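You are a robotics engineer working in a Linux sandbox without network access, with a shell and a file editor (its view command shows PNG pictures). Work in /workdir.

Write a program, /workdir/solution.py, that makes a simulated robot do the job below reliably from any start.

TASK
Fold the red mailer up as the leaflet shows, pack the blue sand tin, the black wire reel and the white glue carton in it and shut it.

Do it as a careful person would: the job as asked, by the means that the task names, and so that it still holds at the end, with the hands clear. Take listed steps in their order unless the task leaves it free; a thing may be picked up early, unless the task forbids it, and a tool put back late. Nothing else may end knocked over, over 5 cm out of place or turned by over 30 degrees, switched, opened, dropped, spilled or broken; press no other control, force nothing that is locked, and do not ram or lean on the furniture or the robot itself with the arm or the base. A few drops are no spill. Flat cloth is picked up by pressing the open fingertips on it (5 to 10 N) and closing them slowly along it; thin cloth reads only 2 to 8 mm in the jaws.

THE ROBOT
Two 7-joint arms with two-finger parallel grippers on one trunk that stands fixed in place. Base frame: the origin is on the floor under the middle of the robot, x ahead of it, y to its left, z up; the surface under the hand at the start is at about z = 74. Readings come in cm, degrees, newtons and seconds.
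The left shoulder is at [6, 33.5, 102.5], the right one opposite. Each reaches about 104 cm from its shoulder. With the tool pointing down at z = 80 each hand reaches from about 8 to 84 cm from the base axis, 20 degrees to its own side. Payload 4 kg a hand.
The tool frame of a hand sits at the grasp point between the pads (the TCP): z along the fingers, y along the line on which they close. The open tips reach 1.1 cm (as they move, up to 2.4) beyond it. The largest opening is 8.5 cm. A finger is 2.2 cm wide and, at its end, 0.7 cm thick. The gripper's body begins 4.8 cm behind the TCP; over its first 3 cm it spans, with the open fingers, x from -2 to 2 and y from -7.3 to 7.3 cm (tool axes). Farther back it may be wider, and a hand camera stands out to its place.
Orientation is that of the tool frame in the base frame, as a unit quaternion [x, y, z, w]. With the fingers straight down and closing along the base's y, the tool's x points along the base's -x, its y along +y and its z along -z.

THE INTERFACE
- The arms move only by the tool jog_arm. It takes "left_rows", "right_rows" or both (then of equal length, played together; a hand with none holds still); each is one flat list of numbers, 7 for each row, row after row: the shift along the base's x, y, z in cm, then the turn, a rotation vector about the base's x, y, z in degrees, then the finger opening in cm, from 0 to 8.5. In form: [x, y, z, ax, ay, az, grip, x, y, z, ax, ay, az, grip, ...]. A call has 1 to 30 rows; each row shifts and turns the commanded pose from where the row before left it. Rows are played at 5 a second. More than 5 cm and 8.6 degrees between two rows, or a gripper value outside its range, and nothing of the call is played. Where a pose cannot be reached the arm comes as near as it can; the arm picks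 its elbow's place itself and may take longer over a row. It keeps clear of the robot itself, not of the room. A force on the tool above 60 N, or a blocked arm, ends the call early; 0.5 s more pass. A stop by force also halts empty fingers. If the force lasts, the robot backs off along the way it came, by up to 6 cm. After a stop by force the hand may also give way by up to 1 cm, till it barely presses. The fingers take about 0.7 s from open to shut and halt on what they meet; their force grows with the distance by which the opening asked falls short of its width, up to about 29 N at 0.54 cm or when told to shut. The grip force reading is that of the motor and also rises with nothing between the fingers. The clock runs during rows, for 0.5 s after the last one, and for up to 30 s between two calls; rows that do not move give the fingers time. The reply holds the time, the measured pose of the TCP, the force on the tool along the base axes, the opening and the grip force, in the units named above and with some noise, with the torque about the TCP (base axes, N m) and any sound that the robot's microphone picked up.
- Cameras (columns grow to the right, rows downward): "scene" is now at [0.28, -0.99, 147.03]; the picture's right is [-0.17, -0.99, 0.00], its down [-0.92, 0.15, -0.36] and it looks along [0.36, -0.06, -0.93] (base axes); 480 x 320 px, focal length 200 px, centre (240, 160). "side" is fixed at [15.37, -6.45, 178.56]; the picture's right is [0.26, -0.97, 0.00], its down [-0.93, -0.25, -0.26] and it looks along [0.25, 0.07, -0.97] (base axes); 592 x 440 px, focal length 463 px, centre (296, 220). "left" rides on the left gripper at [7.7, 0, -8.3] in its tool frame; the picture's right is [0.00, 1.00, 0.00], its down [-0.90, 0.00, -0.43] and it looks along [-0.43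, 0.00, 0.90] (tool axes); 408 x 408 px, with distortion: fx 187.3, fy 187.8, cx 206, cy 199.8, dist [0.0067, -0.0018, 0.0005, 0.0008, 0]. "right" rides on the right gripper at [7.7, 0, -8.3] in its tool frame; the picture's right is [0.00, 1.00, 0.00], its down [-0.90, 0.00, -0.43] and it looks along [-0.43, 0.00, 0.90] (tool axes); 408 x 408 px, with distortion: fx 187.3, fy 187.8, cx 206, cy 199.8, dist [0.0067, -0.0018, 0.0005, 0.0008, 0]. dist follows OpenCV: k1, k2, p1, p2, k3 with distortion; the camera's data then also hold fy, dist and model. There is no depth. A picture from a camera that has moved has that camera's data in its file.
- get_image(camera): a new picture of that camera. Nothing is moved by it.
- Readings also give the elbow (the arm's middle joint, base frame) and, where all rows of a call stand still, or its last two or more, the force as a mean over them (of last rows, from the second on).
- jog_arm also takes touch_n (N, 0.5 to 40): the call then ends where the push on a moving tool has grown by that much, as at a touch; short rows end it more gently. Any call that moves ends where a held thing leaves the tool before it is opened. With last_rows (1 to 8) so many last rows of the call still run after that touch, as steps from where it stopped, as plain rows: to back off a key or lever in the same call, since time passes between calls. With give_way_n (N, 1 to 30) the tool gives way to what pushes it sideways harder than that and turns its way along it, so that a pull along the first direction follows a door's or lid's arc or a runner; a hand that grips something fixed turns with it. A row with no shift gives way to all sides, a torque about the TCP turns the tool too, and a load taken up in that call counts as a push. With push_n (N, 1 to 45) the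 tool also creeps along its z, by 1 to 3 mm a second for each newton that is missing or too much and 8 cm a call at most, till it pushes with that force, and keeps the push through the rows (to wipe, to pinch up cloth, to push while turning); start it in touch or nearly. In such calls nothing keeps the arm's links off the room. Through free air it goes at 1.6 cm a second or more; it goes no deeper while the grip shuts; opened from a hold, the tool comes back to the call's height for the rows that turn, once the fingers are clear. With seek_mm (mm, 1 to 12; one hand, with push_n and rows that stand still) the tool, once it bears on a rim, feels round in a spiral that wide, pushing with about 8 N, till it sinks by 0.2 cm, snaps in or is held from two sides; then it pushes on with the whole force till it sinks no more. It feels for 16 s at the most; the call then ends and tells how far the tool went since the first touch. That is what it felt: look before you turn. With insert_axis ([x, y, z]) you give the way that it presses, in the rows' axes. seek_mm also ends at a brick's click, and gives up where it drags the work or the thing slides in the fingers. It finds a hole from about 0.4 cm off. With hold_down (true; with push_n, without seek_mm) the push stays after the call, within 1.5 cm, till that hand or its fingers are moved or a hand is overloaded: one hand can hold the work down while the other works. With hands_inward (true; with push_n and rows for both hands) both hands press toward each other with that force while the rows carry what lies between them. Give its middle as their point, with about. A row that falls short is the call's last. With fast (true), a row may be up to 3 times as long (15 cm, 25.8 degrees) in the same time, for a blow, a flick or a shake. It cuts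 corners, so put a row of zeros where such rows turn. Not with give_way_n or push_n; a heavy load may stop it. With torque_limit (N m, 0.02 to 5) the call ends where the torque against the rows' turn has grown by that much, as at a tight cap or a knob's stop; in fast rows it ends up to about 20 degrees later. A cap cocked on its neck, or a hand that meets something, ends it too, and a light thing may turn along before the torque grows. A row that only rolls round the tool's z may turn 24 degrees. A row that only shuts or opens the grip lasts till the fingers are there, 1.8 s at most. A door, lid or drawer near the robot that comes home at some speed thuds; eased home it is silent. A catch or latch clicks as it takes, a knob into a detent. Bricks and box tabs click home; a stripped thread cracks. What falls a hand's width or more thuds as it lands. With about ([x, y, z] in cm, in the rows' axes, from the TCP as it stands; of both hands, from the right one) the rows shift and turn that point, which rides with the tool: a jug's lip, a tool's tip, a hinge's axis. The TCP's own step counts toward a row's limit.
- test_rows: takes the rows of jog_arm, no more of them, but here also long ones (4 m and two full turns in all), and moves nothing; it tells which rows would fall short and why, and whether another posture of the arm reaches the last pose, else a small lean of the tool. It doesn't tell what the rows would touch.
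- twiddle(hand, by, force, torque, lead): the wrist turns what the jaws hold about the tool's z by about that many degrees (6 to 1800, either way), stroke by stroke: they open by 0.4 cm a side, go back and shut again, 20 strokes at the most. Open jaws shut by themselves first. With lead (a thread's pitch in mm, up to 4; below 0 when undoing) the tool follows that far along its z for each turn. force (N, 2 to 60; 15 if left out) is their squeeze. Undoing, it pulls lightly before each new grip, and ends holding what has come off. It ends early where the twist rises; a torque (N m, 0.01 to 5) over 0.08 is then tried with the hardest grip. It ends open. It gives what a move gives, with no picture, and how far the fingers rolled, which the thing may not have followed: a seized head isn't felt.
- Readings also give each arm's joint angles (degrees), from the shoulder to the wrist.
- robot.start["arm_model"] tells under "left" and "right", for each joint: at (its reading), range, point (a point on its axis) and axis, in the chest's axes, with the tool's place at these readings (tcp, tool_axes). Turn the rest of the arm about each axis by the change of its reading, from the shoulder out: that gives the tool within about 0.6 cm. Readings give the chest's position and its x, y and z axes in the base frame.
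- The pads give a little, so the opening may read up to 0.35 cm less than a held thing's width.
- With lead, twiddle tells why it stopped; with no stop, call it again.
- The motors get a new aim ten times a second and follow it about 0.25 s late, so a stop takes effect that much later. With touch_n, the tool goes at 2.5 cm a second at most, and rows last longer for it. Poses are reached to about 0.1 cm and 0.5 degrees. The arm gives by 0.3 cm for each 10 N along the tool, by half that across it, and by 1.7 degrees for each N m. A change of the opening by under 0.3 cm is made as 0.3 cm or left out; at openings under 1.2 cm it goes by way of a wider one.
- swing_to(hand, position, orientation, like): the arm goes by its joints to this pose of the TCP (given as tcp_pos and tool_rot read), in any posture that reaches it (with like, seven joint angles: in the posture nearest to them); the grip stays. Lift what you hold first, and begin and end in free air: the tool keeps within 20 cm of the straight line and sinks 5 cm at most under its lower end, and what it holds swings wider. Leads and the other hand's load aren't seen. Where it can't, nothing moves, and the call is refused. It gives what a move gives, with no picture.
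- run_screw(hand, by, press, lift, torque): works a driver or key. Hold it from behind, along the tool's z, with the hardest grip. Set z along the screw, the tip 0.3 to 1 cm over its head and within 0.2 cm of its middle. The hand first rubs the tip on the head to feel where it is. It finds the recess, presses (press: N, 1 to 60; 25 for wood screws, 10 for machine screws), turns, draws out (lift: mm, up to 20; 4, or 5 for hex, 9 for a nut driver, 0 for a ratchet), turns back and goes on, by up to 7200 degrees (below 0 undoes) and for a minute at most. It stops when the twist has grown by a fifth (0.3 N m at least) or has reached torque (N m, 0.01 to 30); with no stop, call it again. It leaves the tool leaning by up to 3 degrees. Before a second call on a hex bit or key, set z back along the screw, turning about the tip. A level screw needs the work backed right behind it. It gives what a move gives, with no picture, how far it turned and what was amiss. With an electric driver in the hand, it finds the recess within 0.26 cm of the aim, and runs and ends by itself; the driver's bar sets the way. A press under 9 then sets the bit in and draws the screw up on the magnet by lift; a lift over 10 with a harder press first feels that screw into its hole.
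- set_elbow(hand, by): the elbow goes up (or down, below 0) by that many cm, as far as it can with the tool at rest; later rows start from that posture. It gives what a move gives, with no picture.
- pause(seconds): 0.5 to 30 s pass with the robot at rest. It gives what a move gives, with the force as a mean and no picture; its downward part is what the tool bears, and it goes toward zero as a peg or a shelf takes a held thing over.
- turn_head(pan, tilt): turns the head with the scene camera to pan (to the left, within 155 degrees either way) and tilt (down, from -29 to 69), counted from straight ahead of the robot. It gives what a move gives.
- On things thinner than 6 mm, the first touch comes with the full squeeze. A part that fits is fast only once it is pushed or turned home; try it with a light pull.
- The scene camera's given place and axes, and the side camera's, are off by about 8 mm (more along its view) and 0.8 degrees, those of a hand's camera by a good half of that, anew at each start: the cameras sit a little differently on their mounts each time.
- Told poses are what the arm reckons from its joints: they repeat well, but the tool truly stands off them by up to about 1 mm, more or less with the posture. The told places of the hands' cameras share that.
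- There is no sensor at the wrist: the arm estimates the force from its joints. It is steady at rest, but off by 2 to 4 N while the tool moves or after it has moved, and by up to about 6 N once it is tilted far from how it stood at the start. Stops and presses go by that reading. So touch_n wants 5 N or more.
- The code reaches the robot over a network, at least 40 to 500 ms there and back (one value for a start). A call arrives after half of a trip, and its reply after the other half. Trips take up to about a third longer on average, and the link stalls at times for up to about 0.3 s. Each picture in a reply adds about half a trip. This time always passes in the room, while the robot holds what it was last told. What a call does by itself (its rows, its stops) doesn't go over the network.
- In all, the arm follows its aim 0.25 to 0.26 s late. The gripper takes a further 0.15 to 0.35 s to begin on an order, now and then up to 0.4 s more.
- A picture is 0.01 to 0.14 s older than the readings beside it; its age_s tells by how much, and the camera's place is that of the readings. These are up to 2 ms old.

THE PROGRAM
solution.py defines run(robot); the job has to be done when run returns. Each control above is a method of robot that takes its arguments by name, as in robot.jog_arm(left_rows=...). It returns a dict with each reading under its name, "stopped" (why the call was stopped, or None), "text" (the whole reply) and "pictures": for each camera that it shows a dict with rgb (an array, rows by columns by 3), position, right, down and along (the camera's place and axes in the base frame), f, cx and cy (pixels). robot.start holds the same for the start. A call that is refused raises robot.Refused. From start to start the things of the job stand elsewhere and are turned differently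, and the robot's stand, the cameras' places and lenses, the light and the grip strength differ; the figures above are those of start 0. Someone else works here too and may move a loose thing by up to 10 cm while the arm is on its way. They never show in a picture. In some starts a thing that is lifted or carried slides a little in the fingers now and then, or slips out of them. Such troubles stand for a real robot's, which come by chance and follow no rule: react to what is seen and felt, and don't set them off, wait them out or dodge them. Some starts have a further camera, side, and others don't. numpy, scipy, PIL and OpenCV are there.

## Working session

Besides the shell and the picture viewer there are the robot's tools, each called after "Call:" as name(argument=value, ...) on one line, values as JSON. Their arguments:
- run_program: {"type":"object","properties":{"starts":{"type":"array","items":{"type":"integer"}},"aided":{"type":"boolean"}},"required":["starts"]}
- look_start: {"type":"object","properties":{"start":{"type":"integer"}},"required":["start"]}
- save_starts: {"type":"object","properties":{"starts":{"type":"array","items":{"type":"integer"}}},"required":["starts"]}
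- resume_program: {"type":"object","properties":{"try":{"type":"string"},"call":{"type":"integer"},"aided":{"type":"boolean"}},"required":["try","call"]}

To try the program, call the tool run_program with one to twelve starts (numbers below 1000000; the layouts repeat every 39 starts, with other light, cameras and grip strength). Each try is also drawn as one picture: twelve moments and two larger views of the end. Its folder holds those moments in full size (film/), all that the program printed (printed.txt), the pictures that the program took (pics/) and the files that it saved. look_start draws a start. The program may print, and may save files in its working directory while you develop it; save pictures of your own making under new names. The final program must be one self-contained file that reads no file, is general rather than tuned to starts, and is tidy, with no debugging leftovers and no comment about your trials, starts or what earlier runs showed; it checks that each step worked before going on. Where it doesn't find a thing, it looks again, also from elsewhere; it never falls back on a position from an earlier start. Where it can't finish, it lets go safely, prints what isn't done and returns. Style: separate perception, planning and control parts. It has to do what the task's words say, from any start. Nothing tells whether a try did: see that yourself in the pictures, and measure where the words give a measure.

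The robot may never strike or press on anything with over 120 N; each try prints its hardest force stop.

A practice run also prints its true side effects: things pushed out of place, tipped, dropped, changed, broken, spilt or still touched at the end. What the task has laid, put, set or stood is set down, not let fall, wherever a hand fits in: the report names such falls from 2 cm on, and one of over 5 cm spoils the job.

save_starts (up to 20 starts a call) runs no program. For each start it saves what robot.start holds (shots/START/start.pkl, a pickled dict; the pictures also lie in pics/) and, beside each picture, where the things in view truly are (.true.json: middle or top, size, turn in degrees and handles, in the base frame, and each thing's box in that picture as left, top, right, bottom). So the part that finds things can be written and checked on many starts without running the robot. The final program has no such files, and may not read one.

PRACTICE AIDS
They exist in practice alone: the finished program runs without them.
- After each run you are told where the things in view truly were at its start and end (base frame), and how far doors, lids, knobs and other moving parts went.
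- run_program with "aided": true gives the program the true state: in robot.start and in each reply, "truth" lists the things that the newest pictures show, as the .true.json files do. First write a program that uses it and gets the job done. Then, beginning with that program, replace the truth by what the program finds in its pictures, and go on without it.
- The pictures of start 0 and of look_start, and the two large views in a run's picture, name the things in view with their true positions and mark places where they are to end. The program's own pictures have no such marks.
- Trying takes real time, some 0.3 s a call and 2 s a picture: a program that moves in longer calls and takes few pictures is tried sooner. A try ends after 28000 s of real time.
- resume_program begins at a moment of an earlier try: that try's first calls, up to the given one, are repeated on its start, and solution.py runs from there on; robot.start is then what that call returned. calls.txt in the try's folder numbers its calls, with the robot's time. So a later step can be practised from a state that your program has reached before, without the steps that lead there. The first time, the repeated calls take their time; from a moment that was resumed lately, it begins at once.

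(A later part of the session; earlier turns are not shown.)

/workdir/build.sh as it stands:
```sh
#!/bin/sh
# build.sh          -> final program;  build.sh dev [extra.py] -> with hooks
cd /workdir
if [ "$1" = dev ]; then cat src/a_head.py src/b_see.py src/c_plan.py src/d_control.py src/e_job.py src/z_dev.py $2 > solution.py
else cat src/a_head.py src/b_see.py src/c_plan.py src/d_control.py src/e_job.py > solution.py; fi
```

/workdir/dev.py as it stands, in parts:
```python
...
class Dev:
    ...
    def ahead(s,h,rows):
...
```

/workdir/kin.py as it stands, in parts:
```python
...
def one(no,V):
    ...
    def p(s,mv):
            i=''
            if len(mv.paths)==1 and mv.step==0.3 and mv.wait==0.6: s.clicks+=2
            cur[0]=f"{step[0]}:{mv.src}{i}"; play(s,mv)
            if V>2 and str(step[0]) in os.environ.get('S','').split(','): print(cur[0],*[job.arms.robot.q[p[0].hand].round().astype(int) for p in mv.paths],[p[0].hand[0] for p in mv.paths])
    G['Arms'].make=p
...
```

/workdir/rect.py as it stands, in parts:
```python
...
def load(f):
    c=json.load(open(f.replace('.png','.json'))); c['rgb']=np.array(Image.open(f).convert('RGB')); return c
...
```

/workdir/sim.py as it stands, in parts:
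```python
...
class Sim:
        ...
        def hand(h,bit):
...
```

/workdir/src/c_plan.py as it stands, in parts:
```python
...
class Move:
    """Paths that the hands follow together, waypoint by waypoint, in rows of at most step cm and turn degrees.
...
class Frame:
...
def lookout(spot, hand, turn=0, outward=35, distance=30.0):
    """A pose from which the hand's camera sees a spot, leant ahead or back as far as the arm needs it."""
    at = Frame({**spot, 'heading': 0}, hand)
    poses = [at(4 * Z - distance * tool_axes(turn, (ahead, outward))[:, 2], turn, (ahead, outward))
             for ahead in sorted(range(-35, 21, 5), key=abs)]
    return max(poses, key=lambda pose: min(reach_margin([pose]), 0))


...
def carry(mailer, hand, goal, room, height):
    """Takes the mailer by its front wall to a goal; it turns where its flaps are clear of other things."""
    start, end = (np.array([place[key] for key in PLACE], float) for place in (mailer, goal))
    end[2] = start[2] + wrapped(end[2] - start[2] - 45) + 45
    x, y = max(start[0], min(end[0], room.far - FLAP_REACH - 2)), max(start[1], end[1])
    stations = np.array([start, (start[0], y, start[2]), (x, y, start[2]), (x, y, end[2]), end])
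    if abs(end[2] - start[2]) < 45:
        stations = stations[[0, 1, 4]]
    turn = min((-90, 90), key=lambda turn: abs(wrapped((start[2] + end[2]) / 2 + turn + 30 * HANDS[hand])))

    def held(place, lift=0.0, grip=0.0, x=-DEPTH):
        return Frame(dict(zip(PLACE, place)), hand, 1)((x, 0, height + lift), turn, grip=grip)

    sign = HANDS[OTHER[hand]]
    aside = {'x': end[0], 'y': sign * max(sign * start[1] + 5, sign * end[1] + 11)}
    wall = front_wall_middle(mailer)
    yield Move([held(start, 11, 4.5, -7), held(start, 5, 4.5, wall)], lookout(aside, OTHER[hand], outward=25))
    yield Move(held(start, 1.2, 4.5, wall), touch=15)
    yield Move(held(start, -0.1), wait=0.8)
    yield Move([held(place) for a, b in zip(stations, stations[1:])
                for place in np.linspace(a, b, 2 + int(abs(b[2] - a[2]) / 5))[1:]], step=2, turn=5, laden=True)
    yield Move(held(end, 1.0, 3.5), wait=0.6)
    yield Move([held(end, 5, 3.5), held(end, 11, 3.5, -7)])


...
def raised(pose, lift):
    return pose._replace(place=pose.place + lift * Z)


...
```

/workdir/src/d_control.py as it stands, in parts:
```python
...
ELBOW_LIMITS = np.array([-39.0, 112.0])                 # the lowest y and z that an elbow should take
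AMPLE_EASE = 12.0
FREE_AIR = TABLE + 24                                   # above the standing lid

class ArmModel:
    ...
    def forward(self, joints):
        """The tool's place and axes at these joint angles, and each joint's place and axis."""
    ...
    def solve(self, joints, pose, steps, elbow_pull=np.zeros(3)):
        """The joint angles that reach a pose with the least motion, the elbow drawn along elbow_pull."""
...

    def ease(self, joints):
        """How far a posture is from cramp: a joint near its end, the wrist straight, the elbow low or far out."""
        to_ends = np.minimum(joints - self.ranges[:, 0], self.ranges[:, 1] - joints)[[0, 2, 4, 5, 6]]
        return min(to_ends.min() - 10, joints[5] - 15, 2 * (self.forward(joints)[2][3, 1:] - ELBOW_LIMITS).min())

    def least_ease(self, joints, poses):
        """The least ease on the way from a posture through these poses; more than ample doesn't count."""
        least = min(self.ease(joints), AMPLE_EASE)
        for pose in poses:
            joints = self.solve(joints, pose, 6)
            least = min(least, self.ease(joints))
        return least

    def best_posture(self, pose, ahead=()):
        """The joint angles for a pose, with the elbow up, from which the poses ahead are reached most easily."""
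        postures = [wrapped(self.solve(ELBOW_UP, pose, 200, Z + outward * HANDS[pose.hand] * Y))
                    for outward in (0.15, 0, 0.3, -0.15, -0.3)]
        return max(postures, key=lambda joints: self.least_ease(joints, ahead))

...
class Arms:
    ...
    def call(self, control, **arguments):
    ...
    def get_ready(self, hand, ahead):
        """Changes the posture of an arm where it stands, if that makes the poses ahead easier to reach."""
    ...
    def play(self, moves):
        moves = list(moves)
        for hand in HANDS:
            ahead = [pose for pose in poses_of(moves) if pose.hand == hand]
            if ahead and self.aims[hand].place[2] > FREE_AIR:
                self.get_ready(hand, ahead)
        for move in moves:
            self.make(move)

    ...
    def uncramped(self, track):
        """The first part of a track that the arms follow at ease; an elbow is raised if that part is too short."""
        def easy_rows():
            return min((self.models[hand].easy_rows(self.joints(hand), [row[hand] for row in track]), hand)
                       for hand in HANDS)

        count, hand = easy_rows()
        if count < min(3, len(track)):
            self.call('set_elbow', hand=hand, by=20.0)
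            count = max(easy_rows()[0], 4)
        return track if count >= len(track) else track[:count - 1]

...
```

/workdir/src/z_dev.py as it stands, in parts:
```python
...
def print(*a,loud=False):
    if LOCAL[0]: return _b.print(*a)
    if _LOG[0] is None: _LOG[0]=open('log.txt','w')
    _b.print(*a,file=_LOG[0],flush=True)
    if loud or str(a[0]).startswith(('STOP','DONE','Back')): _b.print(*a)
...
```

```bash
cd /workdir; export OMP_NUM_THREADS=1; time python kin.py 2>&1 | sort -n
```

```text
 0 (34,18,22) E20 el0 sw9 Rq2-0.8@9:park Rq6-1.0@9:pick_up Rmast-14.0@3:carry arms-3.4@13:shut_lid
 1 (50,18,18) E38 el0 sw7
 2 (63,14,4) E50 el1 sw8
 3 (43,3,-8) E29 el0 sw5 Rmast-5.3@1:lift_fron
 4 (42,12,-33) E30 el0 sw7
 5 (60,14,13) E49 el0 sw8
 6 (52,14,-9) E42 el1 sw6
 7 (50,17,-15) E39 el0 sw6
 8 (30,5,0) E20 el0 sw9 Rmast-14.2@1:lift_fron arms-2.5@13:shut_lid
 9 (36,6,-11) E26 el3 sw5 Rnear-1.5@9:pick_up Rq2-0.5@9:park Rq6-8.3@9:pick_up Rmast-12.8@1:lift_fron
10 (39,12,20) E24 el0 sw7 Rmast-13.3@1:lift_fron
11 (34,13,18) E20 el0 sw7 Rmast-14.8@1:lift_fron
12 (45,14,17) E29 el0 sw7 Rmast-9.8@1:lift_fron
13 (32,16,-2) E19 el0 sw9 Rfar-0.6@3:carry Rq2-1.7@9:park Rq6-1.2@9:pick_up Rmast-11.5@3:carry
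14 (44,16,4) E28 el0 sw6 Rmast-1.6@1:lift_fron arms-1.5@13:shut_lid
15 (53,12,20) E40 el0 sw7 Rmast-0.4@1:lift_fron arms-2.0@13:shut_lid
16 (40,1,23) E24 el0 sw6
17 (52,8,-30) E38 el0 sw7 arms-0.7@1:lift_fron
18 (43,19,-5) E29 el1 sw6 Rq6-3.3@9:pick_up Rmast-2.0@1:lift_fron
19 (39,13,-35) E24 el0 sw6 Rq6-1.0@9:pick_up Rmast-1.2@1:lift_fron arms-1.9@13:shut_lid
20 (40,8,-5) E26 el0 sw6 Rmast-3.4@1:lift_fron arms-1.8@13:shut_lid
21 (45,12,19) E29 el1 sw8 Rq6-3.4@9:pick_up Rmast-9.6@1:lift_fron
22 (33,15,6) E20 el1 sw8 Rmast-8.5@1:lift_fron
23 (45,16,11) E29 el0 sw6 Rmast-0.8@1:lift_fron
24 (53,14,-24) E40 el0 sw7
25 (45,18,20) E30 el0 sw7
26 (35,17,5) E19 el3 sw10 Rnear-1.0@9:pick_up Rq2-1.4@9:park Rq6-7.9@9:pick_up Rmast-7.3@1:lift_fron
27 (44,11,-34) E28 el0 sw6 arms-1.4@13:shut_lid
28 (62,15,-14) E50 el4 sw8 Lq6-7.7@1:lift_fron Rfar-0.6@7:transfer
29 (34,10,-16) E19 el0 sw9 Rfar-0.9@3:carry Rq6-0.2@9:pick_up Rmast-6.6@1:lift_fron
30 (40,4,5) E28 el0 sw8 Rmast-12.6@1:lift_fron
31 (33,9,-4) E20 el2 sw10 Rnear-0.8@9:pick_up Rq2-2.1@9:park Rq6-7.2@9:pick_up Rmast-6.9@1:lift_fron
32 (49,17,-8) E40 el0 sw7
33 (36,19,-22) E24 el0 sw7 Rmast-4.2@1:lift_fron arms-0.8@13:shut_lid
34 (63,10,-26) E51 el3 sw7 Lq6-6.3@1:lift_fron Rfar-0.0@11:take_hold
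35 (32,10,-33) E19 el2 sw10 Rq2-0.5@9:park Rq6-5.7@9:pick_up Rmast-5.1@1:lift_fron
36 (35,-1,20) E25 el1 sw5 Rq6-4.4@9:pick_up
37 (34,11,29) E20 el0 sw11 Lq2-3.8@1:park Lq6-1.6@1:fold_fron Rmast-2.6@3:carry
38 (55,11,6) E40 el0 sw6
real	5m51.816s
user	11m33.673s
sys	0m0.404s
```

```bash
cd /workdir; export OMP_NUM_THREADS=1; S=1 python kin.py 11 v v v | head -40; S=1 python kin.py 28 v v v | head -30;
```

```text
  swing left after  [-47.  19. -20. 103. -26.  85. -13.] [ 15.  43. 142.]
  swing right after swing [ 12.  18.   4. 104. -45.  71. -34.] [ 19. -31. 142.]
  swing left after 0:park [-21.  13.   7. 104. -29.  87.  37.] [ 14.  37. 144.]
  swing right after swing [ 53.  22.  53. 100. -52.  84.  17.] [ 16. -21. 141.]
1:lift_fron [ 98  49  42 103 -44  47 -16] [-15  46  -8 138 -88  35  84] ['r', 'l']
1:lift_fron [ 98  49  42 102 -45  46 -15] [-15  49  -8 139 -93  35  91] ['r', 'l']
1:bear_down [ -14   56   -6  138 -100   36  101] ['l']
1:lift_fron [ 97  50  43 102 -44  44 -15] [ -14   56   -6  139 -102   37  103] ['r', 'l']
1:lift_fron [ 95  48  45  96 -41  54 -16] ['r']
1:lift_fron [101  32  54 105 -30  59 -16] [-16  27  -8 138 -66  42  55] ['r', 'l']
1:park [-25  13   2 103 -29  87  36] [ 54  22  54 100 -52  84  17] ['l', 'r']
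1:fold_fron [ 94  44  42 115 -46  40  -5] [-19  47 -13 138 -87  31  84] ['r', 'l']
1:fold_fron [ 93  44  41 114 -47  39  -4] [-19  50 -13 139 -94  31  92] ['r', 'l']
1:bear_down [ -17   57  -10  138 -101   32  102] ['l']
1:fold_fron [ 83  49  44  98 -42  51  -3] ['r']
1:fold_fron [ 81  51  42  97 -44  49  -2] ['r']
1:fold_fron [ 96  33  53 105 -31  58 -11] ['r']
1:fold_fron [-20  24 -13 136 -59  43  46] ['l']
1:park [-29  13  -4 103 -28  86  35] [ 53  22  52 100 -52  84  17] ['l', 'r']
  swing left after 2:park [  1.  15.  33. 103. -34.  91.  42.] [ 17.  33. 143.]
  swing left after 10:take_hold [-44.  27. -36.  87. -19.  78.  16.] [ 19.  47. 140.]
  swing left after 13:park [  5.  26.  38.  89. -44.  93.  40.] [ 25.  32. 140.]
11 (34,13,18) E20 el0 sw7 Lnear1.2@1:lift_fron Lq23.5@2:carry Lq63.4@2:fold_back Rfar1.3@7:release Rq23.8@9:park Rq63.6@1:lift_fron Rmast-14.8@1:lift_fron arms0.6@13:shut_lid
  swing left after  [-26.  45.  -9.  56. -31.  93. -29.] [ 32.  47. 132.]
  swing right after swing [  2.  39. -11.  68. -35.  70. -49.] [ 32. -33. 135.]
  swing right after 0:park [ 20.  39.  16.  62. -46.  79.   1.] [ 31. -25. 135.]
1:lift_fron [ 17  42  -7 104   8  35 -15] [ 26  64   8  67 -63  51   8] ['l', 'r']
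1:lift_fron [ 17  43  -7 104   8  34 -15] [ 26  65   7  68 -64  50  10] ['l', 'r']
1:bear_down [ 26  68   6  67 -65  48  13] ['r']
1:lift_fron [ 18  44  -6 102   9  32 -15] [ 26  68   5  68 -66  47  14] ['l', 'r']
  elbow left 1:lift_fron [ 18.  44.  -6. 102.   9.  32. -15.]
  elbow left 1:lift_fron [ 24.  39.   1. 117.  12.   8. -21.]
1:lift_fron [ 16  42  -9  95   9  44 -14] ['l']
1:lift_fron [  5  30 -11  95   7  56  -4] [ 28  55  10  67 -59  57   0] ['l', 'r']
1:park [-26  42 -18  56 -22  91  13] [ 20  39  16  62 -46  79   1] ['l', 'r']
1:fold_fron [  8  41  -7 105   8  34  -6] [ 26  64   7  67 -63  51   8] ['l', 'r']
1:fold_fron [  8  42  -7 105   8  33  -6] [ 26  65   7  68 -64  50  10] ['l', 'r']
1:bear_down [ 26  68   6  67 -65  48  13] ['r']
1:fold_fron [ 9 50 -7 81  7 50 -4] ['l']
1:fold_fron [ 9 52 -7 80  7 49 -4] ['l']
1:fold_fron [ 5 34 -9 90  6 57 -1] ['l']
1:fold_fron [ 28  55  11  65 -58  59  -2] ['r']
1:park [-26  42 -17  56 -23  91  14] [ 20  39  16  62 -46  79   1] ['l', 'r']
  swing left after 2:park [ -3.  35.  29.  71. -46.  97.  33.] [ 30.  35. 137.]
  elbow left 2:raise_bac [-23.  75.   3.  39. -55.  88. 124.]
  swing left after 3:park [-26.  34. -12.  70. -27.  87.  19.] [ 27.  44. 137.]
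  swing left after 10:take_hold [-33.  36. -26.  70. -19.  84.  14.] [ 26.  47. 137.]
  elbow left 10:fold_tuck [-27.  65. -10.  81. -59.  97. -94.]
  swing right after 12:take_hold [ 23.  32.  19.  75. -46.  75.   6.] [ 27. -25. 138.]
  swing left after 13:park [-20.  44.  14.  52. -40. 103.  28.] [ 33.  43. 133.]
28 (62,15,-14) E50 el4 sw8 Lfar2.8@13:shut_lid Lq6-7.7@1:lift_fron Rfar-0.6@7:transfer
```

```bash
cd /workdir; ls runs/027_start65/film | head; python -c "
import pickle;s=pickle.load(open('shots/11/start.pkl','rb'));import numpy as np
for h in ('left','right'):
  m=s['arm_model'][h];print(h,m['at'],m['range']);print(np.round(m['point'],1).tolist());print(np.round(m['axis'],2).tolist())"
```

```text
00_0s.png
01_22s.png
02_40s.png
03_51s.png
04_62s.png
05_80s.png
06_94s.png
07_120s.png
08_137s.png
09_159s.png
left [0.11, 31.58, -36.07, 76.42, 18.2, 77.74, 143.74] [[-175.0, 175.0], [-126.0, 126.0], [-175.0, 175.0], [2.0, 145.0], [-175.0, 175.0], [-117.0, 117.0], [-175.0, 175.0]]
[[6.0, 33.0, -12.8], [6.0, 33.5, 0.0], [17.0, 34.2, 17.9], [27.7, 33.6, 36.0], [43.9, 21.2, 31.8], [52.3, 15.0, 29.6], [52.2, 15.0, 12.8]]
[[0.0, 0.0, -1.0], [0.0, 1.0, 0.0], [0.52, -0.0, 0.85], [0.5, 0.81, -0.31], [0.79, -0.57, -0.21], [0.59, 0.81, -0.0], [-0.0, -0.0, -1.0]]
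right [-19.84, 31.71, -47.5, 85.18, 23.86, 73.52, 149.88] [[-175.0, 175.0], [-126.0, 126.0], [-175.0, 175.0], [2.0, 145.0], [-175.0, 175.0], [-117.0, 117.0], [-175.0, 175.0]]
[[6.0, -33.0, -12.8], [5.8, -33.5, 0.0], [16.0, -37.9, 17.9], [26.2, -41.1, 36.0], [43.2, -30.5, 30.4], [52.0, -25.4, 27.4], [52.0, -25.4, 10.7]]
[[0.0, 0.0, 1.0], [0.34, 0.94, 0.0], [-0.49, 0.18, -0.85], [-0.36, 0.85, 0.39], [-0.83, -0.48, 0.28], [-0.5, 0.86, -0.0], [-0.0, -0.0, 1.0]]
```

View /workdir/runs/027_start65/film/03_51s.png

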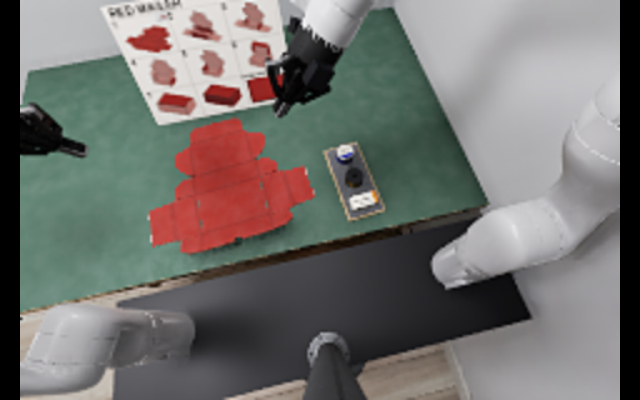

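```bash
cd /workdir; python - <<'E'
p='src/d_control.py'; s=open(p).read()
a=s.index('    def ease(self'); b=s.index('    def best_posture')
s=s[:a]+'''    def ease(self, joints):
        """How far a posture is from being cramped: a joint near its end, or the elbow low, far out or at the head."""
        to_ends = np.minimum(joints - self.ranges[:, 0], self.ranges[:, 1] - joints)[[0, 2, 4, 5, 6]]
        elbow = self.forward(joints)[2][3]
        return min(to_ends.min() - 10, *(2 * (elbow[1:] - ELBOW_LIMITS)), 2 * (np.hypot(*elbow[:2]) - HEAD_ROOM))

    def least_ease(self, joints, poses):
        """The least ease on the way from a posture through these poses, a nearly straight wrist counted in."""
        least = AMPLE_EASE
        for pose in poses:
            joints = self.solve(joints, pose, 6)
            least = min(least, self.ease(joints), (joints[5] - 5) / 2)
        return least

'''+s[b:]
s=s.replace("AMPLE_EASE = 12.0\n","HEAD_ROOM = 16.0                                        # from an elbow to the mast that bears the head\nAMPLE_EASE = 10.0\n")
s=s.replace("def best_posture(self, pose, ahead=()):","def best_posture(self, pose, ahead=()):").replace("key=lambda joints: self.least_ease(joints, ahead))","key=lambda joints: self.least_ease(joints, [pose, *ahead]))")
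open(p,'w').write(s)
E
export OMP_NUM_THREADS=1; time python kin.py 0 2 8 9 11 13 26 28 31 37 v 2>&1 | sort -n
```

```text
 0 (34,18,22) E20 el3 sw10 Lnear0.7@1:lift_fron Lq23.4@2:raise_bac Lq6-2.0@2:fold_back Rfar1.8@7:transfer Rnear2.4@9:pick_up Rq2-0.8@9:park Rq6-1.0@9:pick_up Relby-0.1@3:park Rwry3.8@12:fold_wing Rmast-0.1@1:lift_fron arms-3.4@13:shut_lid
 2 (63,14,4) E50 el1 sw8 Lfar2.6@7:carry Rfar0.8@11:take_hold Rwry3.0@12:fold_wing
 8 (30,5,0) E20 el2 sw9 Lnear2.2@2:fold_back Lq22.0@3:carry Lq6-0.3@2:fold_back Rfar2.9@7:transfer Rq22.6@1:park Rq60.8@1:fold_fron Relby-1.0@swing Rmast-4.0@1:lift_fron arms1.1@13:shut_lid
 9 (36,6,-11) E26 el2 sw8 Lq23.9@3:carry Lq63.1@3:carry Rfar1.8@7:transfer Rnear-1.5@9:pick_up Rq2-0.6@9:park Rq6-8.4@9:pick_up Rmast0.3@1:lift_fron arms1.3@13:shut_lid
11 (34,13,18) E20 el3 sw10 Lnear1.2@1:lift_fron Lq23.5@2:carry Lq6-1.4@2:fold_back Rfar1.3@7:release Rq23.3@9:park Rq62.1@1:lift_fron Relby-0.8@3:park Rmast-1.6@1:lift_fron arms2.2@13:shut_lid
13 (32,16,-2) E19 el3 sw10 Lnear1.3@2:fold_back Lq6-0.0@1:lift_fron Rfar-0.6@3:carry Rnear1.8@9:pick_up Rq2-1.5@9:park Rq6-3.1@9:pick_up Relby1.2@3:park Rmast-2.8@1:lift_fron arms-0.1@13:shut_lid
26 (35,17,5) E19 el3 sw12 Lnear1.1@2:fold_back Lq23.3@2:carry Lq63.2@2:fold_back Rfar0.6@3:carry Rnear-1.0@9:pick_up Rq2-1.4@9:park Rq6-7.9@9:pick_up Relby-0.4@3:park Rmast-0.1@1:lift_fron
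28 (62,15,-14) E50 el2 sw7 Lfar2.8@13:shut_lid Lq6-7.7@1:lift_fron Rfar-0.6@7:release Rq6-0.4@2:bear_down
31 (33,9,-4) E20 el3 sw13 Lnear1.2@2:fold_back Lq23.9@2:park Lq63.4@2:fold_back Rfar1.8@7:transfer Rnear-0.8@9:pick_up Rq2-2.1@9:park Rq6-7.2@9:pick_up Relby-0.3@3:park Rwry3.6@12:fold_wing Rmast-1.4@1:lift_fron arms0.3@13:shut_lid
37 (34,11,29) E20 el1 sw9 Lnear1.6@2:fold_back Lq2-3.8@1:park Lq6-3.3@1:fold_fron Lmast3.9@1:lift_fron Rfar1.8@7:transfer Rnear3.7@2:fold_back Rq60.8@9:pick_up Relby-1.1@3:park Rwry2.8@12:fold_wing arms2.6@13:shut_lid
real	1m10.464s
user	2m19.468s
sys	0m0.148s
```

```bash
cd /workdir; python - <<'E'
p='kin.py'; s=open(p).read()
s=s.replace("print(cur[0],*[job.arms.robot.q[p[0].hand].round().astype(int) for p in mv.paths],[p[0].hand[0] for p in mv.paths])","print(cur[0],*[f\"{h[0]}{job.arms.robot.q[h].round().astype(int)} e{job.arms.robot.M[h].forward(job.arms.robot.q[h])[2][3].round().astype(int)}\" for h in [p[0].hand for p in mv.paths] if h[0] in os.environ.get('H','lr')])")
open(p,'w').write(s)
E
export OMP_NUM_THREADS=1; H=r S=1,2,3 python kin.py 11 v v v | grep -v "swing left\|^[0-9]*:[a-z_]*$" | head -70
```

```text
  swing right after swing [ 12.  18.   4. 104. -45.  71. -34.] [ 19. -31. 142.]
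  swing right after swing [-16.  22. -42.  98. -24.  63. -10.] [ 21. -38. 142.]
1:lift_fron r[ 59  45 -20 101  22  38 -73] e[ 22  -8 133]
1:lift_fron r[ 59  45 -19 101  23  38 -73] e[ 22  -8 132]
1:lift_fron r[ 60  46 -17 100  24  37 -73] e[ 22  -8 132]
  elbow right 1:lift_fron [ 60.  46. -17. 100.  24.  37. -73.]
  elbow right 1:lift_fron [ 78.  42.  -1. 109.  35.  25. -92.]
1:lift_fron r[ 55  43 -21  95  20  46 -67] e[ 23 -10 133]
1:lift_fron r[ 46  27 -26 103  14  53 -60] e[ 20 -20 140]
1:park r[-12  21 -36  98 -27  64  -7] e[ 20 -37 142]
1:fold_fron r[ 54  39 -17 113  22  31 -68] e[ 22 -12 135]
1:fold_fron r[ 54  40 -17 113  22  30 -68] e[ 22 -12 135]
1:fold_fron r[ 44  44 -20  96  21  43 -56] e[ 28 -13 133]
1:fold_fron r[ 44  47 -19  96  21  41 -56] e[ 29 -12 131]
1:fold_fron r[ 42  28 -25 103  15  52 -56] e[ 21 -20 140]
1:park r[-13  21 -38  98 -26  64  -8] e[ 20 -37 142]
2:carry r[ 40  46 -38  91  33  55  19] e[ 29 -14 132]
2:carry r[ 41  49 -36  93  35  50  17] e[ 30 -13 130]
2:carry r[ 42  50 -36  94  36  49  16] e[ 30 -12 130]
2:carry r[ 44  50 -31  90  31  49   3] e[ 29 -11 130]
2:carry r[ 44  49 -32  90  31  50   3] e[ 29 -12 130]
2:carry r[ 43  40 -36  85  26  63   6] e[ 26 -15 135]
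2:park r[-13  22 -37  96 -25  65  -8] e[ 21 -37 141]
2:crease_ba r[ 39  39 -36  91  26  58   7] e[ 27 -17 135]
2:crease_ba r[ 41  46 -32  96  32  47   3] e[ 29 -13 132]
2:crease_ba r[ 42  47 -31  96  32  46   2] e[ 29 -13 131]
2:crease_ba r[ 27  54 -42  65  18  80  27] e[ 36 -18 127]
2:crease_ba r[ 42  47 -31  96  32  46   2] e[ 29 -13 131]
2:crease_ba r[ 41  46 -32  96  31  47   3] e[ 29 -14 132]
2:crease_ba r[ 36  37 -38  94  25  58   8] e[ 26 -19 136]
2:park r[-13  22 -37  96 -25  65  -8] e[ 21 -37 141]
  swing right after 2:park [ 35.  19.  29.  98. -46.  78.  11.] [ 18. -25. 142.]
2:raise_bac r[  59   45   26  131 -119   43  -20] e[ 22  -7 132]
2:bear_down r[  60   52   26  130 -125   48  -15] e[ 23  -5 128]
2:raise_bac r[ 59  23  24 127 -83  31 -56] e[ 15 -19 141]
2:park r[ 33  19  26  98 -45  77  10] e[ 18 -26 142]
2:fold_back r[  44   46   24  136 -108   51  -11] e[ 28 -12 132]
2:bear_down r[  43   53   24  135 -114   54   -5] e[ 31 -10 128]
2:fold_back r[ 46  22  26 132 -77  43 -46] e[ 18 -22 141]
2:park r[ 31  19  23  98 -44  77  10] e[ 18 -26 142]
  swing right after 2:park [ -2.  20. -21.  96. -32.  68.  -2.] [ 20. -34. 142.]
3:carry r[  66   40    5   90   -4   50 -150] e[ 18  -8 135]
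3:carry r[  66   44    4   92   -4   45 -150] e[ 18  -7 133]
3:carry r[  65   45    4   91   -4   44 -149] e[ 19  -6 132]
3:carry r[ 30  69 -41  47  40  74  30] e[ 40 -14 118]
3:carry r[ 30  68 -41  47  39  75  30] e[ 40 -14 118]
3:carry r[ 33  65 -42  34  38  89  35] e[ 38 -13 121]
  elbow right 3:park [ -7.  39. -51.  78.   4.  63. -12.]
3:park r[-22  30 -54  90  -9  56 -20] e[ 25 -42 139]
  swing right after 3:take_hold [ -1.  22. -19.  91. -30.  61.  -3.] [ 22. -34. 142.]
3:fold_ears r[ 20  48  -4 103 -42  47 -73] e[ 36 -23 131]
3:fold_ears r[ 26  57  -1  79 -39  59 -86] e[ 38 -18 126]
3:fold_ears r[ 14  47   2  81 -34  72 -80] e[ 36 -26 131]
3:fold_ears r[ 18  55   2  79 -42  45 -77] e[ 39 -23 127]
3:fold_ears r[ 27  50  -1  91 -46  34 -79] e[ 35 -19 129]
3:fold_ears r[ 14  34  -1 105 -42  42 -72] e[ 29 -28 137]
3:fold_ears r[  5  29 -10  96 -25  51 -29] e[ 27 -32 139]
3:park r[ -3  22 -21  91 -30  61  -3] e[ 22 -34 141]
  swing right after 6:take_hold [ 31.  22.  26.  92. -47.  71.  11.] [ 20. -25. 141.]
11 (34,13,18) E20 el3 sw10 Lnear1.2@1:lift_fron Lq23.5@2:carry Lq6-1.4@2:fold_back Rfar1.3@7:release Rq23.3@9:park Rq62.1@1:lift_fron Relby-0.8@3:park Rmast-1.6@1:lift_fron arms2.2@13:shut_lid
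```

```bash
cd /workdir; python - <<'E'
p='src/d_control.py'; s=open(p).read()
a=s.index('    def ease(self'); b=s.index('    def best_posture')
s=s[:a]+'''    def ease(self, joints):
        """How far a posture is from being cramped: a joint near its end, or the elbow low or far out."""
        to_ends = np.minimum(joints - self.ranges[:, 0], self.ranges[:, 1] - joints)[[0, 2, 4, 5, 6]]
        return min(to_ends.min() - 10, 2 * (self.forward(joints)[2][3, 1:] - ELBOW_LIMITS).min())

    def least_ease(self, joints, poses):
        """The least ease on the way through these poses; a straight wrist or an elbow at the head lessens it too."""
        least = AMPLE_EASE
        for pose in poses:
            joints = self.solve(joints, pose, 6)
            from_mast = np.hypot(*self.forward(joints)[2][3, :2])
            least = min(least, self.ease(joints), (joints[5] - 5) / 2, from_mast - HEAD_ROOM + 4)
        return least

'''+s[b:]
s=s.replace("from_mast - HEAD_ROOM + 4","from_mast - HEAD_ROOM").replace("HEAD_ROOM = 16.0","HEAD_ROOM = 12.0")
s=s.replace('''        """The first part of a track that the arms follow at ease; an elbow is raised if that part is too short."""''','''        """The first part of a track that the arms follow at ease; an elbow is moved if that part is too short."""''')
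s=s.replace('''            self.call('set_elbow', hand=hand, by=20.0)
''','''            if self.aims[hand].place[2] > FREE_AIR:
                self.get_ready(hand, [row[hand] for row in track])
            else:
                self.call('set_elbow', hand=hand, by=20.0)
''')
s=s.replace("self.get_ready(hand, ahead)\n        for move","self.get_ready(hand, ahead + [raised(ahead[-1], 0)][:0])\n        for move").replace(" + [raised(ahead[-1], 0)][:0]","")
open(p,'w').write(s)
p='src/c_plan.py'; s=open(p).read()
s=s.replace("yield Move([held(end, 5, 3.5), held(end, 11, 3.5, -7)])","yield Move([held(end, 5, 3.5), held(end, 11, 3.5, -7), lookout(goal, hand)])")
open(p,'w').write(s)
E
export OMP_NUM_THREADS=1; time python kin.py 0 2 8 9 11 13 26 28 31 37 v 2>&1 | sort -n
```

```text
 0 (34,18,22) E20 el0 sw9 Lnear0.7@1:lift_fron Lq23.4@2:raise_bac Lq6-2.0@2:fold_back Rfar1.8@7:release Rnear2.4@9:pick_up Rq2-0.8@9:park Rq6-1.0@9:pick_up Rwry3.8@12:fold_wing Rmast-2.8@3:carry arms-3.4@13:shut_lid
 2 (63,14,4) E50 el1 sw8 Lfar2.6@7:carry Rfar0.8@11:take_hold Rwry3.0@12:fold_wing
 8 (30,5,0) E20 el0 sw8 Lnear2.2@2:fold_back Lq22.0@3:carry Lq6-0.3@2:fold_back Rfar2.9@7:transfer Rq21.5@1:park Rq6-0.1@1:fold_fron Rmast-8.1@1:lift_fron arms1.1@13:shut_lid
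 9 (36,6,-11) E26 el0 sw7 Lq23.9@3:carry Lq63.1@3:carry Rfar1.8@7:transfer Rnear-1.5@9:pick_up Rq2-0.6@9:park Rq6-8.4@9:pick_up Rmast-2.2@1:lift_fron arms1.4@13:shut_lid
11 (34,13,18) E20 el0 sw9 Lnear1.2@1:lift_fron Lq23.5@2:carry Lq6-1.4@2:fold_back Rfar1.3@7:transfer Rq23.3@9:park Rq62.1@1:lift_fron Relby2.9@swing Rmast-2.9@3:carry arms2.2@13:shut_lid
13 (32,16,-2) E19 el0 sw11 Lnear1.3@2:fold_back Lq6-0.0@1:lift_fron Rfar-0.6@3:carry Rnear1.8@9:pick_up Rq2-1.5@9:park Rq6-3.1@9:pick_up Rmast-2.8@1:lift_fron arms-0.1@13:shut_lid
26 (35,17,5) E19 el0 sw14 Lnear1.1@2:fold_back Lq23.3@2:carry Lq63.2@2:fold_back Rfar0.6@3:carry Rnear-1.0@9:pick_up Rq2-1.4@9:park Rq6-7.9@9:pick_up Relby2.8@swing Rmast-0.1@1:lift_fron arms0.9@13:shut_lid
28 (62,15,-14) E50 el2 sw7 Lfar2.8@13:shut_lid Lq6-7.7@1:lift_fron Rfar-0.6@7:transfer Rq6-0.4@2:bear_down
31 (33,9,-4) E20 el0 sw12 Lnear1.2@2:fold_back Lq23.9@2:park Lq63.4@2:fold_back Rfar1.8@7:transfer Rnear-0.8@9:pick_up Rq2-2.1@9:park Rq6-7.2@9:pick_up Relby1.0@swing Rwry3.6@12:fold_wing Rmast-2.8@3:carry arms0.3@13:shut_lid
37 (34,11,29) E20 el0 sw7 Lnear1.6@2:fold_back Lq2-3.8@1:park Lq6-3.3@1:fold_fron Lmast3.9@1:lift_fron Rfar1.8@7:transfer Rnear3.7@2:fold_back Rq60.8@9:pick_up Rwry2.8@12:fold_wing Rmast-2.6@3:carry arms2.6@13:shut_lid
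real	1m9.151s
user	2m16.287s
sys	0m0.135s
```

```bash
cd /workdir; export OMP_NUM_THREADS=1; (python loc.py 28 0 2 v nosave | cut -c1-150 > /tmp/a.txt &) ; python loc.py 26 0 13 nosave | cut -c1-150 | tail -50; sleep 1; head -40 /tmp/a.txt; echo "LAST=1" > x2.py; ./build.sh dev x2.py
```

```text
[7] pack the blue sand tin t=382
 see2 t=397 (49.0,10.4,180) q=1.00 fw=90
 see2 t=425 (49.0,10.4,180) q=1.00 
[8] pack the black wire reel t=425
 see2 t=453 (49.0,10.4,180) q=1.00 
[9] pack the white glue carton t=453
   t=459 WARN: right joint4 limit
   t=461 WARN: right joint4 limit
   t=463 WARN: right joint4 limit
   t=464 WARN: right joint4 limit
   t=466 WARN: right joint4 limit
 see2 t=481 (49.0,10.4,180) q=1.00 
[10] fold the tuck flap t=481
 see2 t=495 (49.0,14.8,180) q=1.00 fw=89
   t=504 swing left [-45  28 -34  85 -19  80  18] off 0
 see2 t=529 (49.0,14.5,180) q=1.00 tf=54
[11] fold a wing with the left hand t=529
   t=545 touch: left prong~right lid wing, right palm~tuck flap
 see2 t=565 (49.0,14.2,180) q=1.00 rlw=88
[12] fold a wing with the right hand t=565
   t=574 swing right [ 32  22  26  91 -47  70   9] off 0
   t=581 touch: right prong~left lid wing
 see2 t=602 (49.0,14.5,180) q=1.00 llw=88
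[13] shut the lid t=602
 see2 t=619 (49.0,14.8,270) q=1.00 fw=89
   t=619 swing left [  1  26  36  87 -43  94  41] off 0
 see2 t=650 (49.0,14.6,270) q=1.00 lid=77 tf=100 llw=88 rlw=88
   t=672 STOP stopped in row 7 (left: the force on the tool passed its limit)
Backing off: stopped in row 7 (left: the force on the tool passed its limit)
   t=679 touch: right knuckle~back wall, right prong~base
   t=686 touch: right prong~base, right knuckle~back wall
   t=690 touch: right prong~base, right knuckle~back wall
 see2 t=691 (48.9,11.0,272) q=1.00 lid=77 tf=100 llw=88 rlw=88
   t=695 STOP stopped in row 1 (left: the force changed by as much as was asked)
Backing off: a hand met something
 see2 t=698 (48.9,11.0,272) q=1.00 fw=89
   t=702 STOP stopped in row 1 (left: the force changed by as much as was asked)
Backing off: a hand met something
 see2 t=705 (48.9,11.0,272) q=1.00 fw=89
   t=709 STOP stopped in row 1 (left: the force changed by as much as was asked)
Backing off: a hand met something
 see2 t=712 (48.9,11.0,272) q=1.00 fw=89
   t=715 STOP stopped in row 1 (left: the force changed by as much as was asked)
Backing off: a hand met something
 see2 t=718 (48.9,11.0,272) q=1.00 fw=89
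   t=722 STOP stopped in row 1 (left: the force changed by as much as was asked)
Backing off: a hand met something
 see2 t=725 (48.9,11.0,272) q=1.00 fw=89
STOPPED it did not work in 5 tries
real 68 sim 725 fmax 60
[0] find the mailer t=0
   t=0 swing left [-26  46  -9  55 -31  94 -29] off 0
   t=1 swing right [  2  40 -11  67 -35  70 -49] off 0
    0 t=2 L(-4.7,18.7,27.0)F(0,0,0) R(4.7,-18.7,27.0)F(0,0,0) box(-0.4,-0.3,0.2)
    0 t=6 L(-3.1,12.3,31.2)F(0,0,0) R(3.1,-12.3,31.2)F(0,0,0)
    0 t=9 L(-4.2,16.7,28.6)F(0,0,0) R(4.2,-16.7,28.6)F(0,0,0)
 room 50.0 96.0 -11.0 36.0
[1] fold the front wall up t=9
    0 t=11 L(-13.3,-2.5,0.8)F(0,0,0) R(1.1,-2.1,1.3)F(0,0,0) box(0.0,0.0,0.0)
    1 t=13 L(-13.1,-2.5,0.1)F(0,0,0) R(0.8,-2.1,0.7)F(4,0,13)
    2 t=17 R(0.7,-2.1,0.6)F(2,0,37)
    3 t=19 L(-12.4,-2.5,0.0)F(-22,0,1) R(0.7,-2.1,0.6)F(10,0,37)
    4 t=23 L(-10.0,-2.5,4.7)F(-9,0,7) box(0.2,0.0,0.0) fw=52
    5 t=24 L(-12.0,5.0,14.0)F(0,0,0) R(0.5,-2.1,10.5)F(0,0,0) fw=20
    0 t=26 L(-4.2,16.7,28.6)F(0,0,0) R(4.2,-16.7,28.6)F(0,0,0)
 see2 t=26 (62.0,15.1,-14) q=1.00 fw=20
    0 t=29 L(-13.6,5.0,0.8)F(0,0,0) R(1.1,-2.1,1.3)F(0,0,0) box(0.0,0.0,0.0)
    1 t=30 L(-13.4,5.0,0.2)F(0,0,0) R(0.8,-2.1,0.7)F(4,0,13)
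    2 t=32 R(0.7,-2.1,0.6)F(3,0,27)
    3 t=36 L(-3.1,5.0,3.0)F(-7,0,8) fw=143 lfe=-4 rfe=-4
    4 t=48 L(-2.3,5.0,1.5)F(-6,0,19) fw=164 lfe=-84 rfe=-84
    5 t=51 L(-9.5,7.0,13.0)F(0,0,0) fw=96 lfe=-42 rfe=-42
    6 t=52 R(1.1,-2.1,12.5)F(0,0,0)
    0 t=54 L(-4.2,16.7,28.6)F(0,0,0) R(4.2,-16.7,28.6)F(0,0,0)
 see2 t=54 (62.1,15.1,-14) q=1.00 fw=96 lfe=-42 rfe=-42
[2] fold the back wall up t=54
    0 t=58 L(-5.3,0.0,7.3)F(0,0,0) R(0.3,-25.7,31.2)F(0,0,0)
    1 t=60 L(-5.3,0.0,3.5)F(0,0,0)
    2 t=62 L(-5.6,0.0,2.3)F(0,0,1)g0.26 fw=90
    3 t=64 L(-10.9,-4.1,2.3)F(0,0,0)g0.26 box(-5.4,-2.7,14.0)
    4 t=65 L(-10.9,-4.1,3.3)F(0,0,0)
    5 t=69 L(-9.6,14.0,28.6)F(0,0,0)
    0 t=70 L(0.0,17.2,28.6)F(0,0,0) R(0.0,-17.2,28.6)F(0,0,0) box(0.0,0.0,0.0)
 see2 t=70 (56.1,13.8,0) q=1.00 fw=89
    0 t=73 L(-5.7,3.0,12.0)F(0,0,0) R(9.8,-11.5,14.3)F(0,0,0)
    1 t=77 L(-5.7,3.0,3.5)F(0,0,0)
    2 t=79 L(-5.7,3.0,2.7)F(0,0,7)g0.26 R(9.8,-8.5,6.3)F(0,0,0)
    3 t=81 R(9.8,-4.5,0.5)F(0,0,16)
    4 t=86 L(2.1,3.1,12.9)F(-4,1,3)g0.26 box(3.5,0.0,0.0) fw=41 bw=67
    5 t=88 R(9.8,-21.5,16.3)F(0,0,0) box(5.9,0.0,0.0) fw=66 bw=34
```

Call:
run_program(starts=[67,39,8,34,47,2,37,5,31,17,16,11], aided=true)

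```text
start 67: the program ran to its end; ended at 146 s after 87 calls; force stops 0; side effects: none; picture: runs/029_start67/film.png
truly, at the start (base frame, cm): red mailer middle [61.8, 15.1, 74.1], turned -104.0 degrees; blue sand tin middle [68.1, -16.7, 76.5], turned 144.0 degrees; red mailer inside top [62.2, 15.0, 74.3], turned -104.0 degrees; black wire reel middle [63.6, -22.8, 76.3], turned 144.0 degrees; white glue carton middle [59.4, -28.5, 76.3], turned 144.0 degrees; red mailer front wall middle [53.5, 17.2, 74.1], turned to 0.0 degrees (shut 90.0, open 0.0); red mailer left front ear middle [56.5, 28.3, 74.1], turned to -0.0 degrees (shut 90.0, open 0.0); refill goods board middle [63.8, -22.4, 74.5], turned 144.0 degrees; red mailer right front ear middle [50.8, 6.1, 74.1], turned to -0.0 degrees (shut 90.0, open 0.0); red mailer left outer wall middle [64.8, 27.0, 74.1], turned to -0.0 degrees (shut 90.0, open 0.0); red mailer left wall top middle [65.6, 30.1, 74.1], turned to 0.0 degrees (shut 90.0, open 0.0); red mailer right outer wall middle [58.7, 3.2, 74.1], turned to -0.0 degrees (shut 90.0, open 0.0); red mailer left inner wall middle [66.4, 33.2, 74.1], turned to 0.0 degrees (shut 90.0, open 0.0); red mailer back wall middle [70.1, 13.0, 74.1], turned to -0.0 degrees (shut 90.0, open 0.0); red mailer right wall top middle [57.9, 0.1, 74.1], turned to 0.0 degrees (shut 90.0, open 0.0); red mailer right inner wall middle [57.1, -3.0, 74.1], turned to 0.0 degrees (shut 90.0, open 0.0)
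truly, at the end (base frame, cm): red mailer middle [62.9, 15.3, 74.2], turned -106.0 degrees; blue sand tin middle [68.1, -16.7, 76.5], turned 144.0 degrees; red mailer inside top [63.3, 15.2, 74.3], turned -106.0 degrees; black wire reel middle [63.6, -22.8, 76.3], turned 144.0 degrees; white glue carton middle [59.4, -28.5, 76.3], turned 144.0 degrees; red mailer left front ear middle [59.0, 27.6, 77.1], turned to -44.6 degrees (shut 90.0, open 0.0); red mailer right inner wall middle [57.9, -2.7, 74.2], turned to -0.1 degrees (shut 90.0, open 0.0); red mailer right front ear middle [53.2, 6.8, 77.1], turned to -44.6 degrees (shut 90.0, open 0.0); red mailer right wall top middle [58.8, 0.4, 74.2], turned to -0.1 degrees (shut 90.0, open 0.0); red mailer left inner wall middle [67.9, 33.3, 74.2], turned to 0.0 degrees (shut 90.0, open 0.0); red mailer left wall top middle [67.1, 30.2, 74.2], turned to -0.1 degrees (shut 90.0, open 0.0); red mailer right back ear middle [68.0, 2.0, 74.2], turned to 0.8 degrees (shut 90.0, open 0.0); red mailer right outer wall middle [59.6, 3.5, 74.2], turned to 0.1 degrees (shut 90.0, open 0.0); red mailer left outer wall middle [66.2, 27.1, 74.2], turned to 0.1 degrees (shut 90.0, open 0.0); red mailer front wall middle [57.8, 16.7, 77.0], turned to 96.2 degrees (shut 90.0, open 0.0); red mailer right lid wing middle [76.6, 0.8, 74.2], turned to 0.3 degrees (shut 90.0, open 0.0)
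truly, parts that move: red mailer front wall turns from 90 (shut) to 0 (open) degrees: 0 at the start, 0 to 161.4 on the way, 96.2 at the end; red mailer left front ear turns from 90 (shut) to 0 (open) degrees: -0 at the start, -78.9 to 0.2 on the way, -44.6 at the end; red mailer right front ear turns from 90 (shut) to 0 (open) degrees: -0 at the start, -78.9 to -0 on the way, -44.6 at the end; red mailer left outer wall turns from 90 (shut) to 0 (open) degrees: -0 at the start, -0 to 0.5 on the way, 0.1 at the end; red mailer left wall top turns from 90 (shut) to 0 (open) degrees: 0 at the start, -0.2 to 0 on the way, -0.1 at the end; red mailer right outer wall turns from 90 (shut) to 0 (open) degrees: -0 at the start, -0 to 0.9 on the way, 0.1 at the end; red mailer left inner wall turns from 90 (shut) to 0 (open) degrees: 0 at the start, 0 to 0 on the way, 0 at the end; red mailer back wall turns from 90 (shut) to 0 (open) degrees: -0 at the start, -0 to 0.2 on the way, 0 at the end
DONE t=146

start 39: the program ran to its end; ended at 85 s after 40 calls; force stops 0; side effects: none; picture: runs/029_start39/film.png
truly, at the start (base frame, cm): red mailer middle [34.1, 18.1, 74.1], turned -68.0 degrees; blue sand tin middle [34.9, -17.8, 76.5], turned 176.0 degrees; red mailer inside top [34.4, 18.2, 74.3], turned -68.0 degrees; black wire reel middle [34.3, -25.4, 76.3], turned 176.0 degrees; white glue carton middle [33.8, -32.4, 76.3], turned 176.0 degrees; red mailer right lid wing middle [53.7, 14.7, 74.1], turned to 0.0 degrees (shut 90.0, open 0.0); red mailer right back ear middle [46.1, 10.5, 74.1], turned to 0.0 degrees (shut 90.0, open 0.0); red mailer lid middle [49.8, 24.3, 74.1], turned to -0.0 degrees (shut 90.0, open 0.0); refill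 goods board middle [34.4, -25.0, 74.5], turned 176.0 degrees; mailer leaflet middle [75.7, 19.8, 87.3], turned -92.0 degrees; red mailer back wall middle [42.0, 21.2, 74.1], turned to -0.0 degrees (shut 90.0, open 0.0); red mailer right outer wall middle [38.5, 6.7, 74.1], turned to -0.0 degrees (shut 90.0, open 0.0); red mailer right wall top middle [39.7, 3.6, 74.1], turned to 0.0 degrees (shut 90.0, open 0.0); red mailer right inner wall middle [40.9, 0.7, 74.1], turned to 0.0 degrees (shut 90.0, open 0.0); red mailer tuck flap middle [57.3, 27.2, 74.1], turned to -0.0 degrees (shut 90.0, open 0.0); red mailer left lid wing middle [46.1, 33.9, 74.1], turned to 0.0 degrees (shut 90.0, open 0.0)
truly, at the end (base frame, cm): red mailer middle [33.8, 18.0, 74.2], turned -68.0 degrees; blue sand tin middle [34.9, -17.8, 76.5], turned 176.0 degrees; red mailer inside top [34.2, 18.2, 74.3], turned -68.0 degrees; black wire reel middle [34.3, -25.4, 76.3], turned 176.0 degrees; white glue carton middle [33.8, -32.4, 76.3], turned 176.0 degrees; red mailer right front ear middle [31.2, 5.4, 77.1], turned to -44.8 degrees (shut 90.0, open 0.0); red mailer right inner wall middle [40.7, 0.7, 74.2], turned to -0.0 degrees (shut 90.0, open 0.0); red mailer right wall top middle [39.5, 3.6, 74.2], turned to -0.0 degrees (shut 90.0, open 0.0); red mailer left back ear middle [37.4, 31.8, 74.2], turned to 0.0 degrees (shut 90.0, open 0.0); red mailer right outer wall middle [38.3, 6.6, 74.2], turned to 0.0 degrees (shut 90.0, open 0.0); red mailer left lid wing middle [45.8, 33.9, 74.2], turned to 0.0 degrees (shut 90.0, open 0.0); red mailer left wall top middle [28.1, 32.4, 74.2], turned to -0.0 degrees (shut 90.0, open 0.0); red mailer left inner wall middle [26.9, 35.4,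 74.2], turned to -0.0 degrees (shut 90.0, open 0.0); red mailer left outer wall middle [29.3, 29.4, 74.2], turned to 0.2 degrees (shut 90.0, open 0.0); red mailer left front ear middle [23.2, 25.4, 77.1], turned to -44.8 degrees (shut 90.0, open 0.0); red mailer front wall middle [28.9, 16.0, 77.0], turned to 96.5 degrees (shut 90.0, open 0.0)
truly, parts that move: red mailer right lid wing turns from 90 (shut) to 0 (open) degrees: 0 at the start, 0 to 0 on the way, 0 at the end; red mailer right back ear turns from 90 (shut) to 0 (open) degrees: 0 at the start, 0 to 0 on the way, 0 at the end; red mailer lid turns from 90 (shut) to 0 (open) degrees: -0 at the start, -0 to -0 on the way, -0 at the end; red mailer back wall turns from 90 (shut) to 0 (open) degrees: -0 at the start, -0 to -0 on the way, 0 at the end; red mailer right outer wall turns from 90 (shut) to 0 (open) degrees: -0 at the start, -0 to -0 on the way, 0 at the end; red mailer right wall top turns from 90 (shut) to 0 (open) degrees: 0 at the start, 0 to 0 on the way, -0 at the end; red mailer right inner wall turns from 90 (shut) to 0 (open) degrees: 0 at the start, 0 to 0 on the way, -0 at the end; red mailer tuck flap turns from 90 (shut) to 0 (open) degrees: -0 at the start, -0 to -0 on the way, -0 at the end
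DONE t=84

start 8: the program ran to its end; ended at 147 s after 76 calls; force stops 0; side effects: none; picture: runs/029_start8/film.png
truly, at the start (base frame, cm): red mailer middle [30.5, 4.7, 74.1], turned -90.0 degrees; blue sand tin middle [37.7, -29.1, 76.5], turned -14.0 degrees; red mailer inside top [30.9, 4.7, 74.3], turned -90.0 degrees; black wire reel middle [39.5, -21.7, 76.3], turned -14.0 degrees; white glue carton middle [41.2, -14.8, 76.3], turned -14.0 degrees; red mailer left lid wing middle [47.6, 15.0, 74.1], turned to 0.0 degrees (shut 90.0, open 0.0); red mailer tuck flap middle [55.5, 4.7, 74.1], turned to -0.0 degrees (shut 90.0, open 0.0); red mailer lid middle [47.4, 4.7, 74.1], turned to -0.0 degrees (shut 90.0, open 0.0); mailer leaflet middle [75.6, 11.3, 87.3], turned -90.0 degrees; red mailer left back ear middle [38.9, 16.2, 74.1], turned to 0.0 degrees (shut 90.0, open 0.0); red mailer back wall middle [39.1, 4.7, 74.1], turned to -0.0 degrees (shut 90.0, open 0.0); red mailer right lid wing middle [47.5, -5.6, 74.1], turned to 0.0 degrees (shut 90.0, open 0.0); red mailer left outer wall middle [30.5, 17.0, 74.1], turned to -0.0 degrees (shut 90.0, open 0.0); red mailer right back ear middle [38.9, -6.8, 74.1], turned to 0.0 degrees (shut 90.0, open 0.0); red mailer left wall top middle [30.5, 20.2, 74.1], turned to 0.0 degrees (shut 90.0, open 0.0); red mailer left inner wall middle [30.5, 23.4, 74.1], turned to 0.0 degrees (shut 90.0, open 0.0)
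truly, at the end (base frame, cm): red mailer middle [30.0, 4.7, 74.1], turned -90.0 degrees; blue sand tin middle [37.7, -29.1, 76.5], turned -14.0 degrees; red mailer inside top [30.4, 4.7, 74.3], turned -90.0 degrees; black wire reel middle [39.5, -21.7, 76.3], turned -14.0 degrees; white glue carton middle [41.2, -14.8, 76.3], turned -14.0 degrees; red mailer left back ear middle [38.5, 16.2, 74.2], turned to 0.0 degrees (shut 90.0, open 0.0); red mailer right back ear middle [38.5, -6.7, 74.2], turned to 0.0 degrees (shut 90.0, open 0.0); refill goods board middle [39.4, -22.1, 74.5], turned -14.0 degrees; red mailer left inner wall middle [30.0, 23.4, 74.2], turned to -0.0 degrees (shut 90.0, open 0.0); red mailer right inner wall middle [30.1, -13.9, 74.2], turned to -0.0 degrees (shut 90.0, open 0.0); red mailer left wall top middle [30.0, 20.2, 74.2], turned to -0.0 degrees (shut 90.0, open 0.0); red mailer right wall top middle [30.1, -10.8, 74.2], turned to -0.0 degrees (shut 90.0, open 0.0); red mailer left outer wall middle [30.0, 17.0, 74.2], turned to 0.0 degrees (shut 90.0, open 0.0); red mailer right outer wall middle [30.1, -7.5, 74.2], turned to 0.0 degrees (shut 90.0, open 0.0); red mailer left lid wing middle [47.1, 15.1, 74.2], turned to 0.0 degrees (shut 90.0, open 0.0); red mailer right lid wing middle [47.1, -5.6, 74.2], turned to 0.0 degrees (shut 90.0, open 0.0)
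truly, parts that move: red mailer left lid wing turns from 90 (shut) to 0 (open) degrees: 0 at the start, 0 to 0 on the way, 0 at the end; red mailer tuck flap turns from 90 (shut) to 0 (open) degrees: -0 at the start, -0 to -0 on the way, -0 at the end; red mailer lid turns from 90 (shut) to 0 (open) degrees: -0 at the start, -0 to -0 on the way, -0 at the end; red mailer left back ear turns from 90 (shut) to 0 (open) degrees: 0 at the start, 0 to 0 on the way, 0 at the end; red mailer back wall turns from 90 (shut) to 0 (open) degrees: -0 at the start, -0 to -0 on the way, 0 at the end; red mailer right lid wing turns from 90 (shut) to 0 (open) degrees: 0 at the start, 0 to 0 on the way, 0 at the end; red mailer left outer wall turns from 90 (shut) to 0 (open) degrees: -0 at the start, -0 to -0 on the way, 0 at the end; red mailer right back ear turns from 90 (shut) to 0 (open) degrees: 0 at the start, 0 to 0 on the way, 0 at the end
STOPPED it did not work in 3 tries

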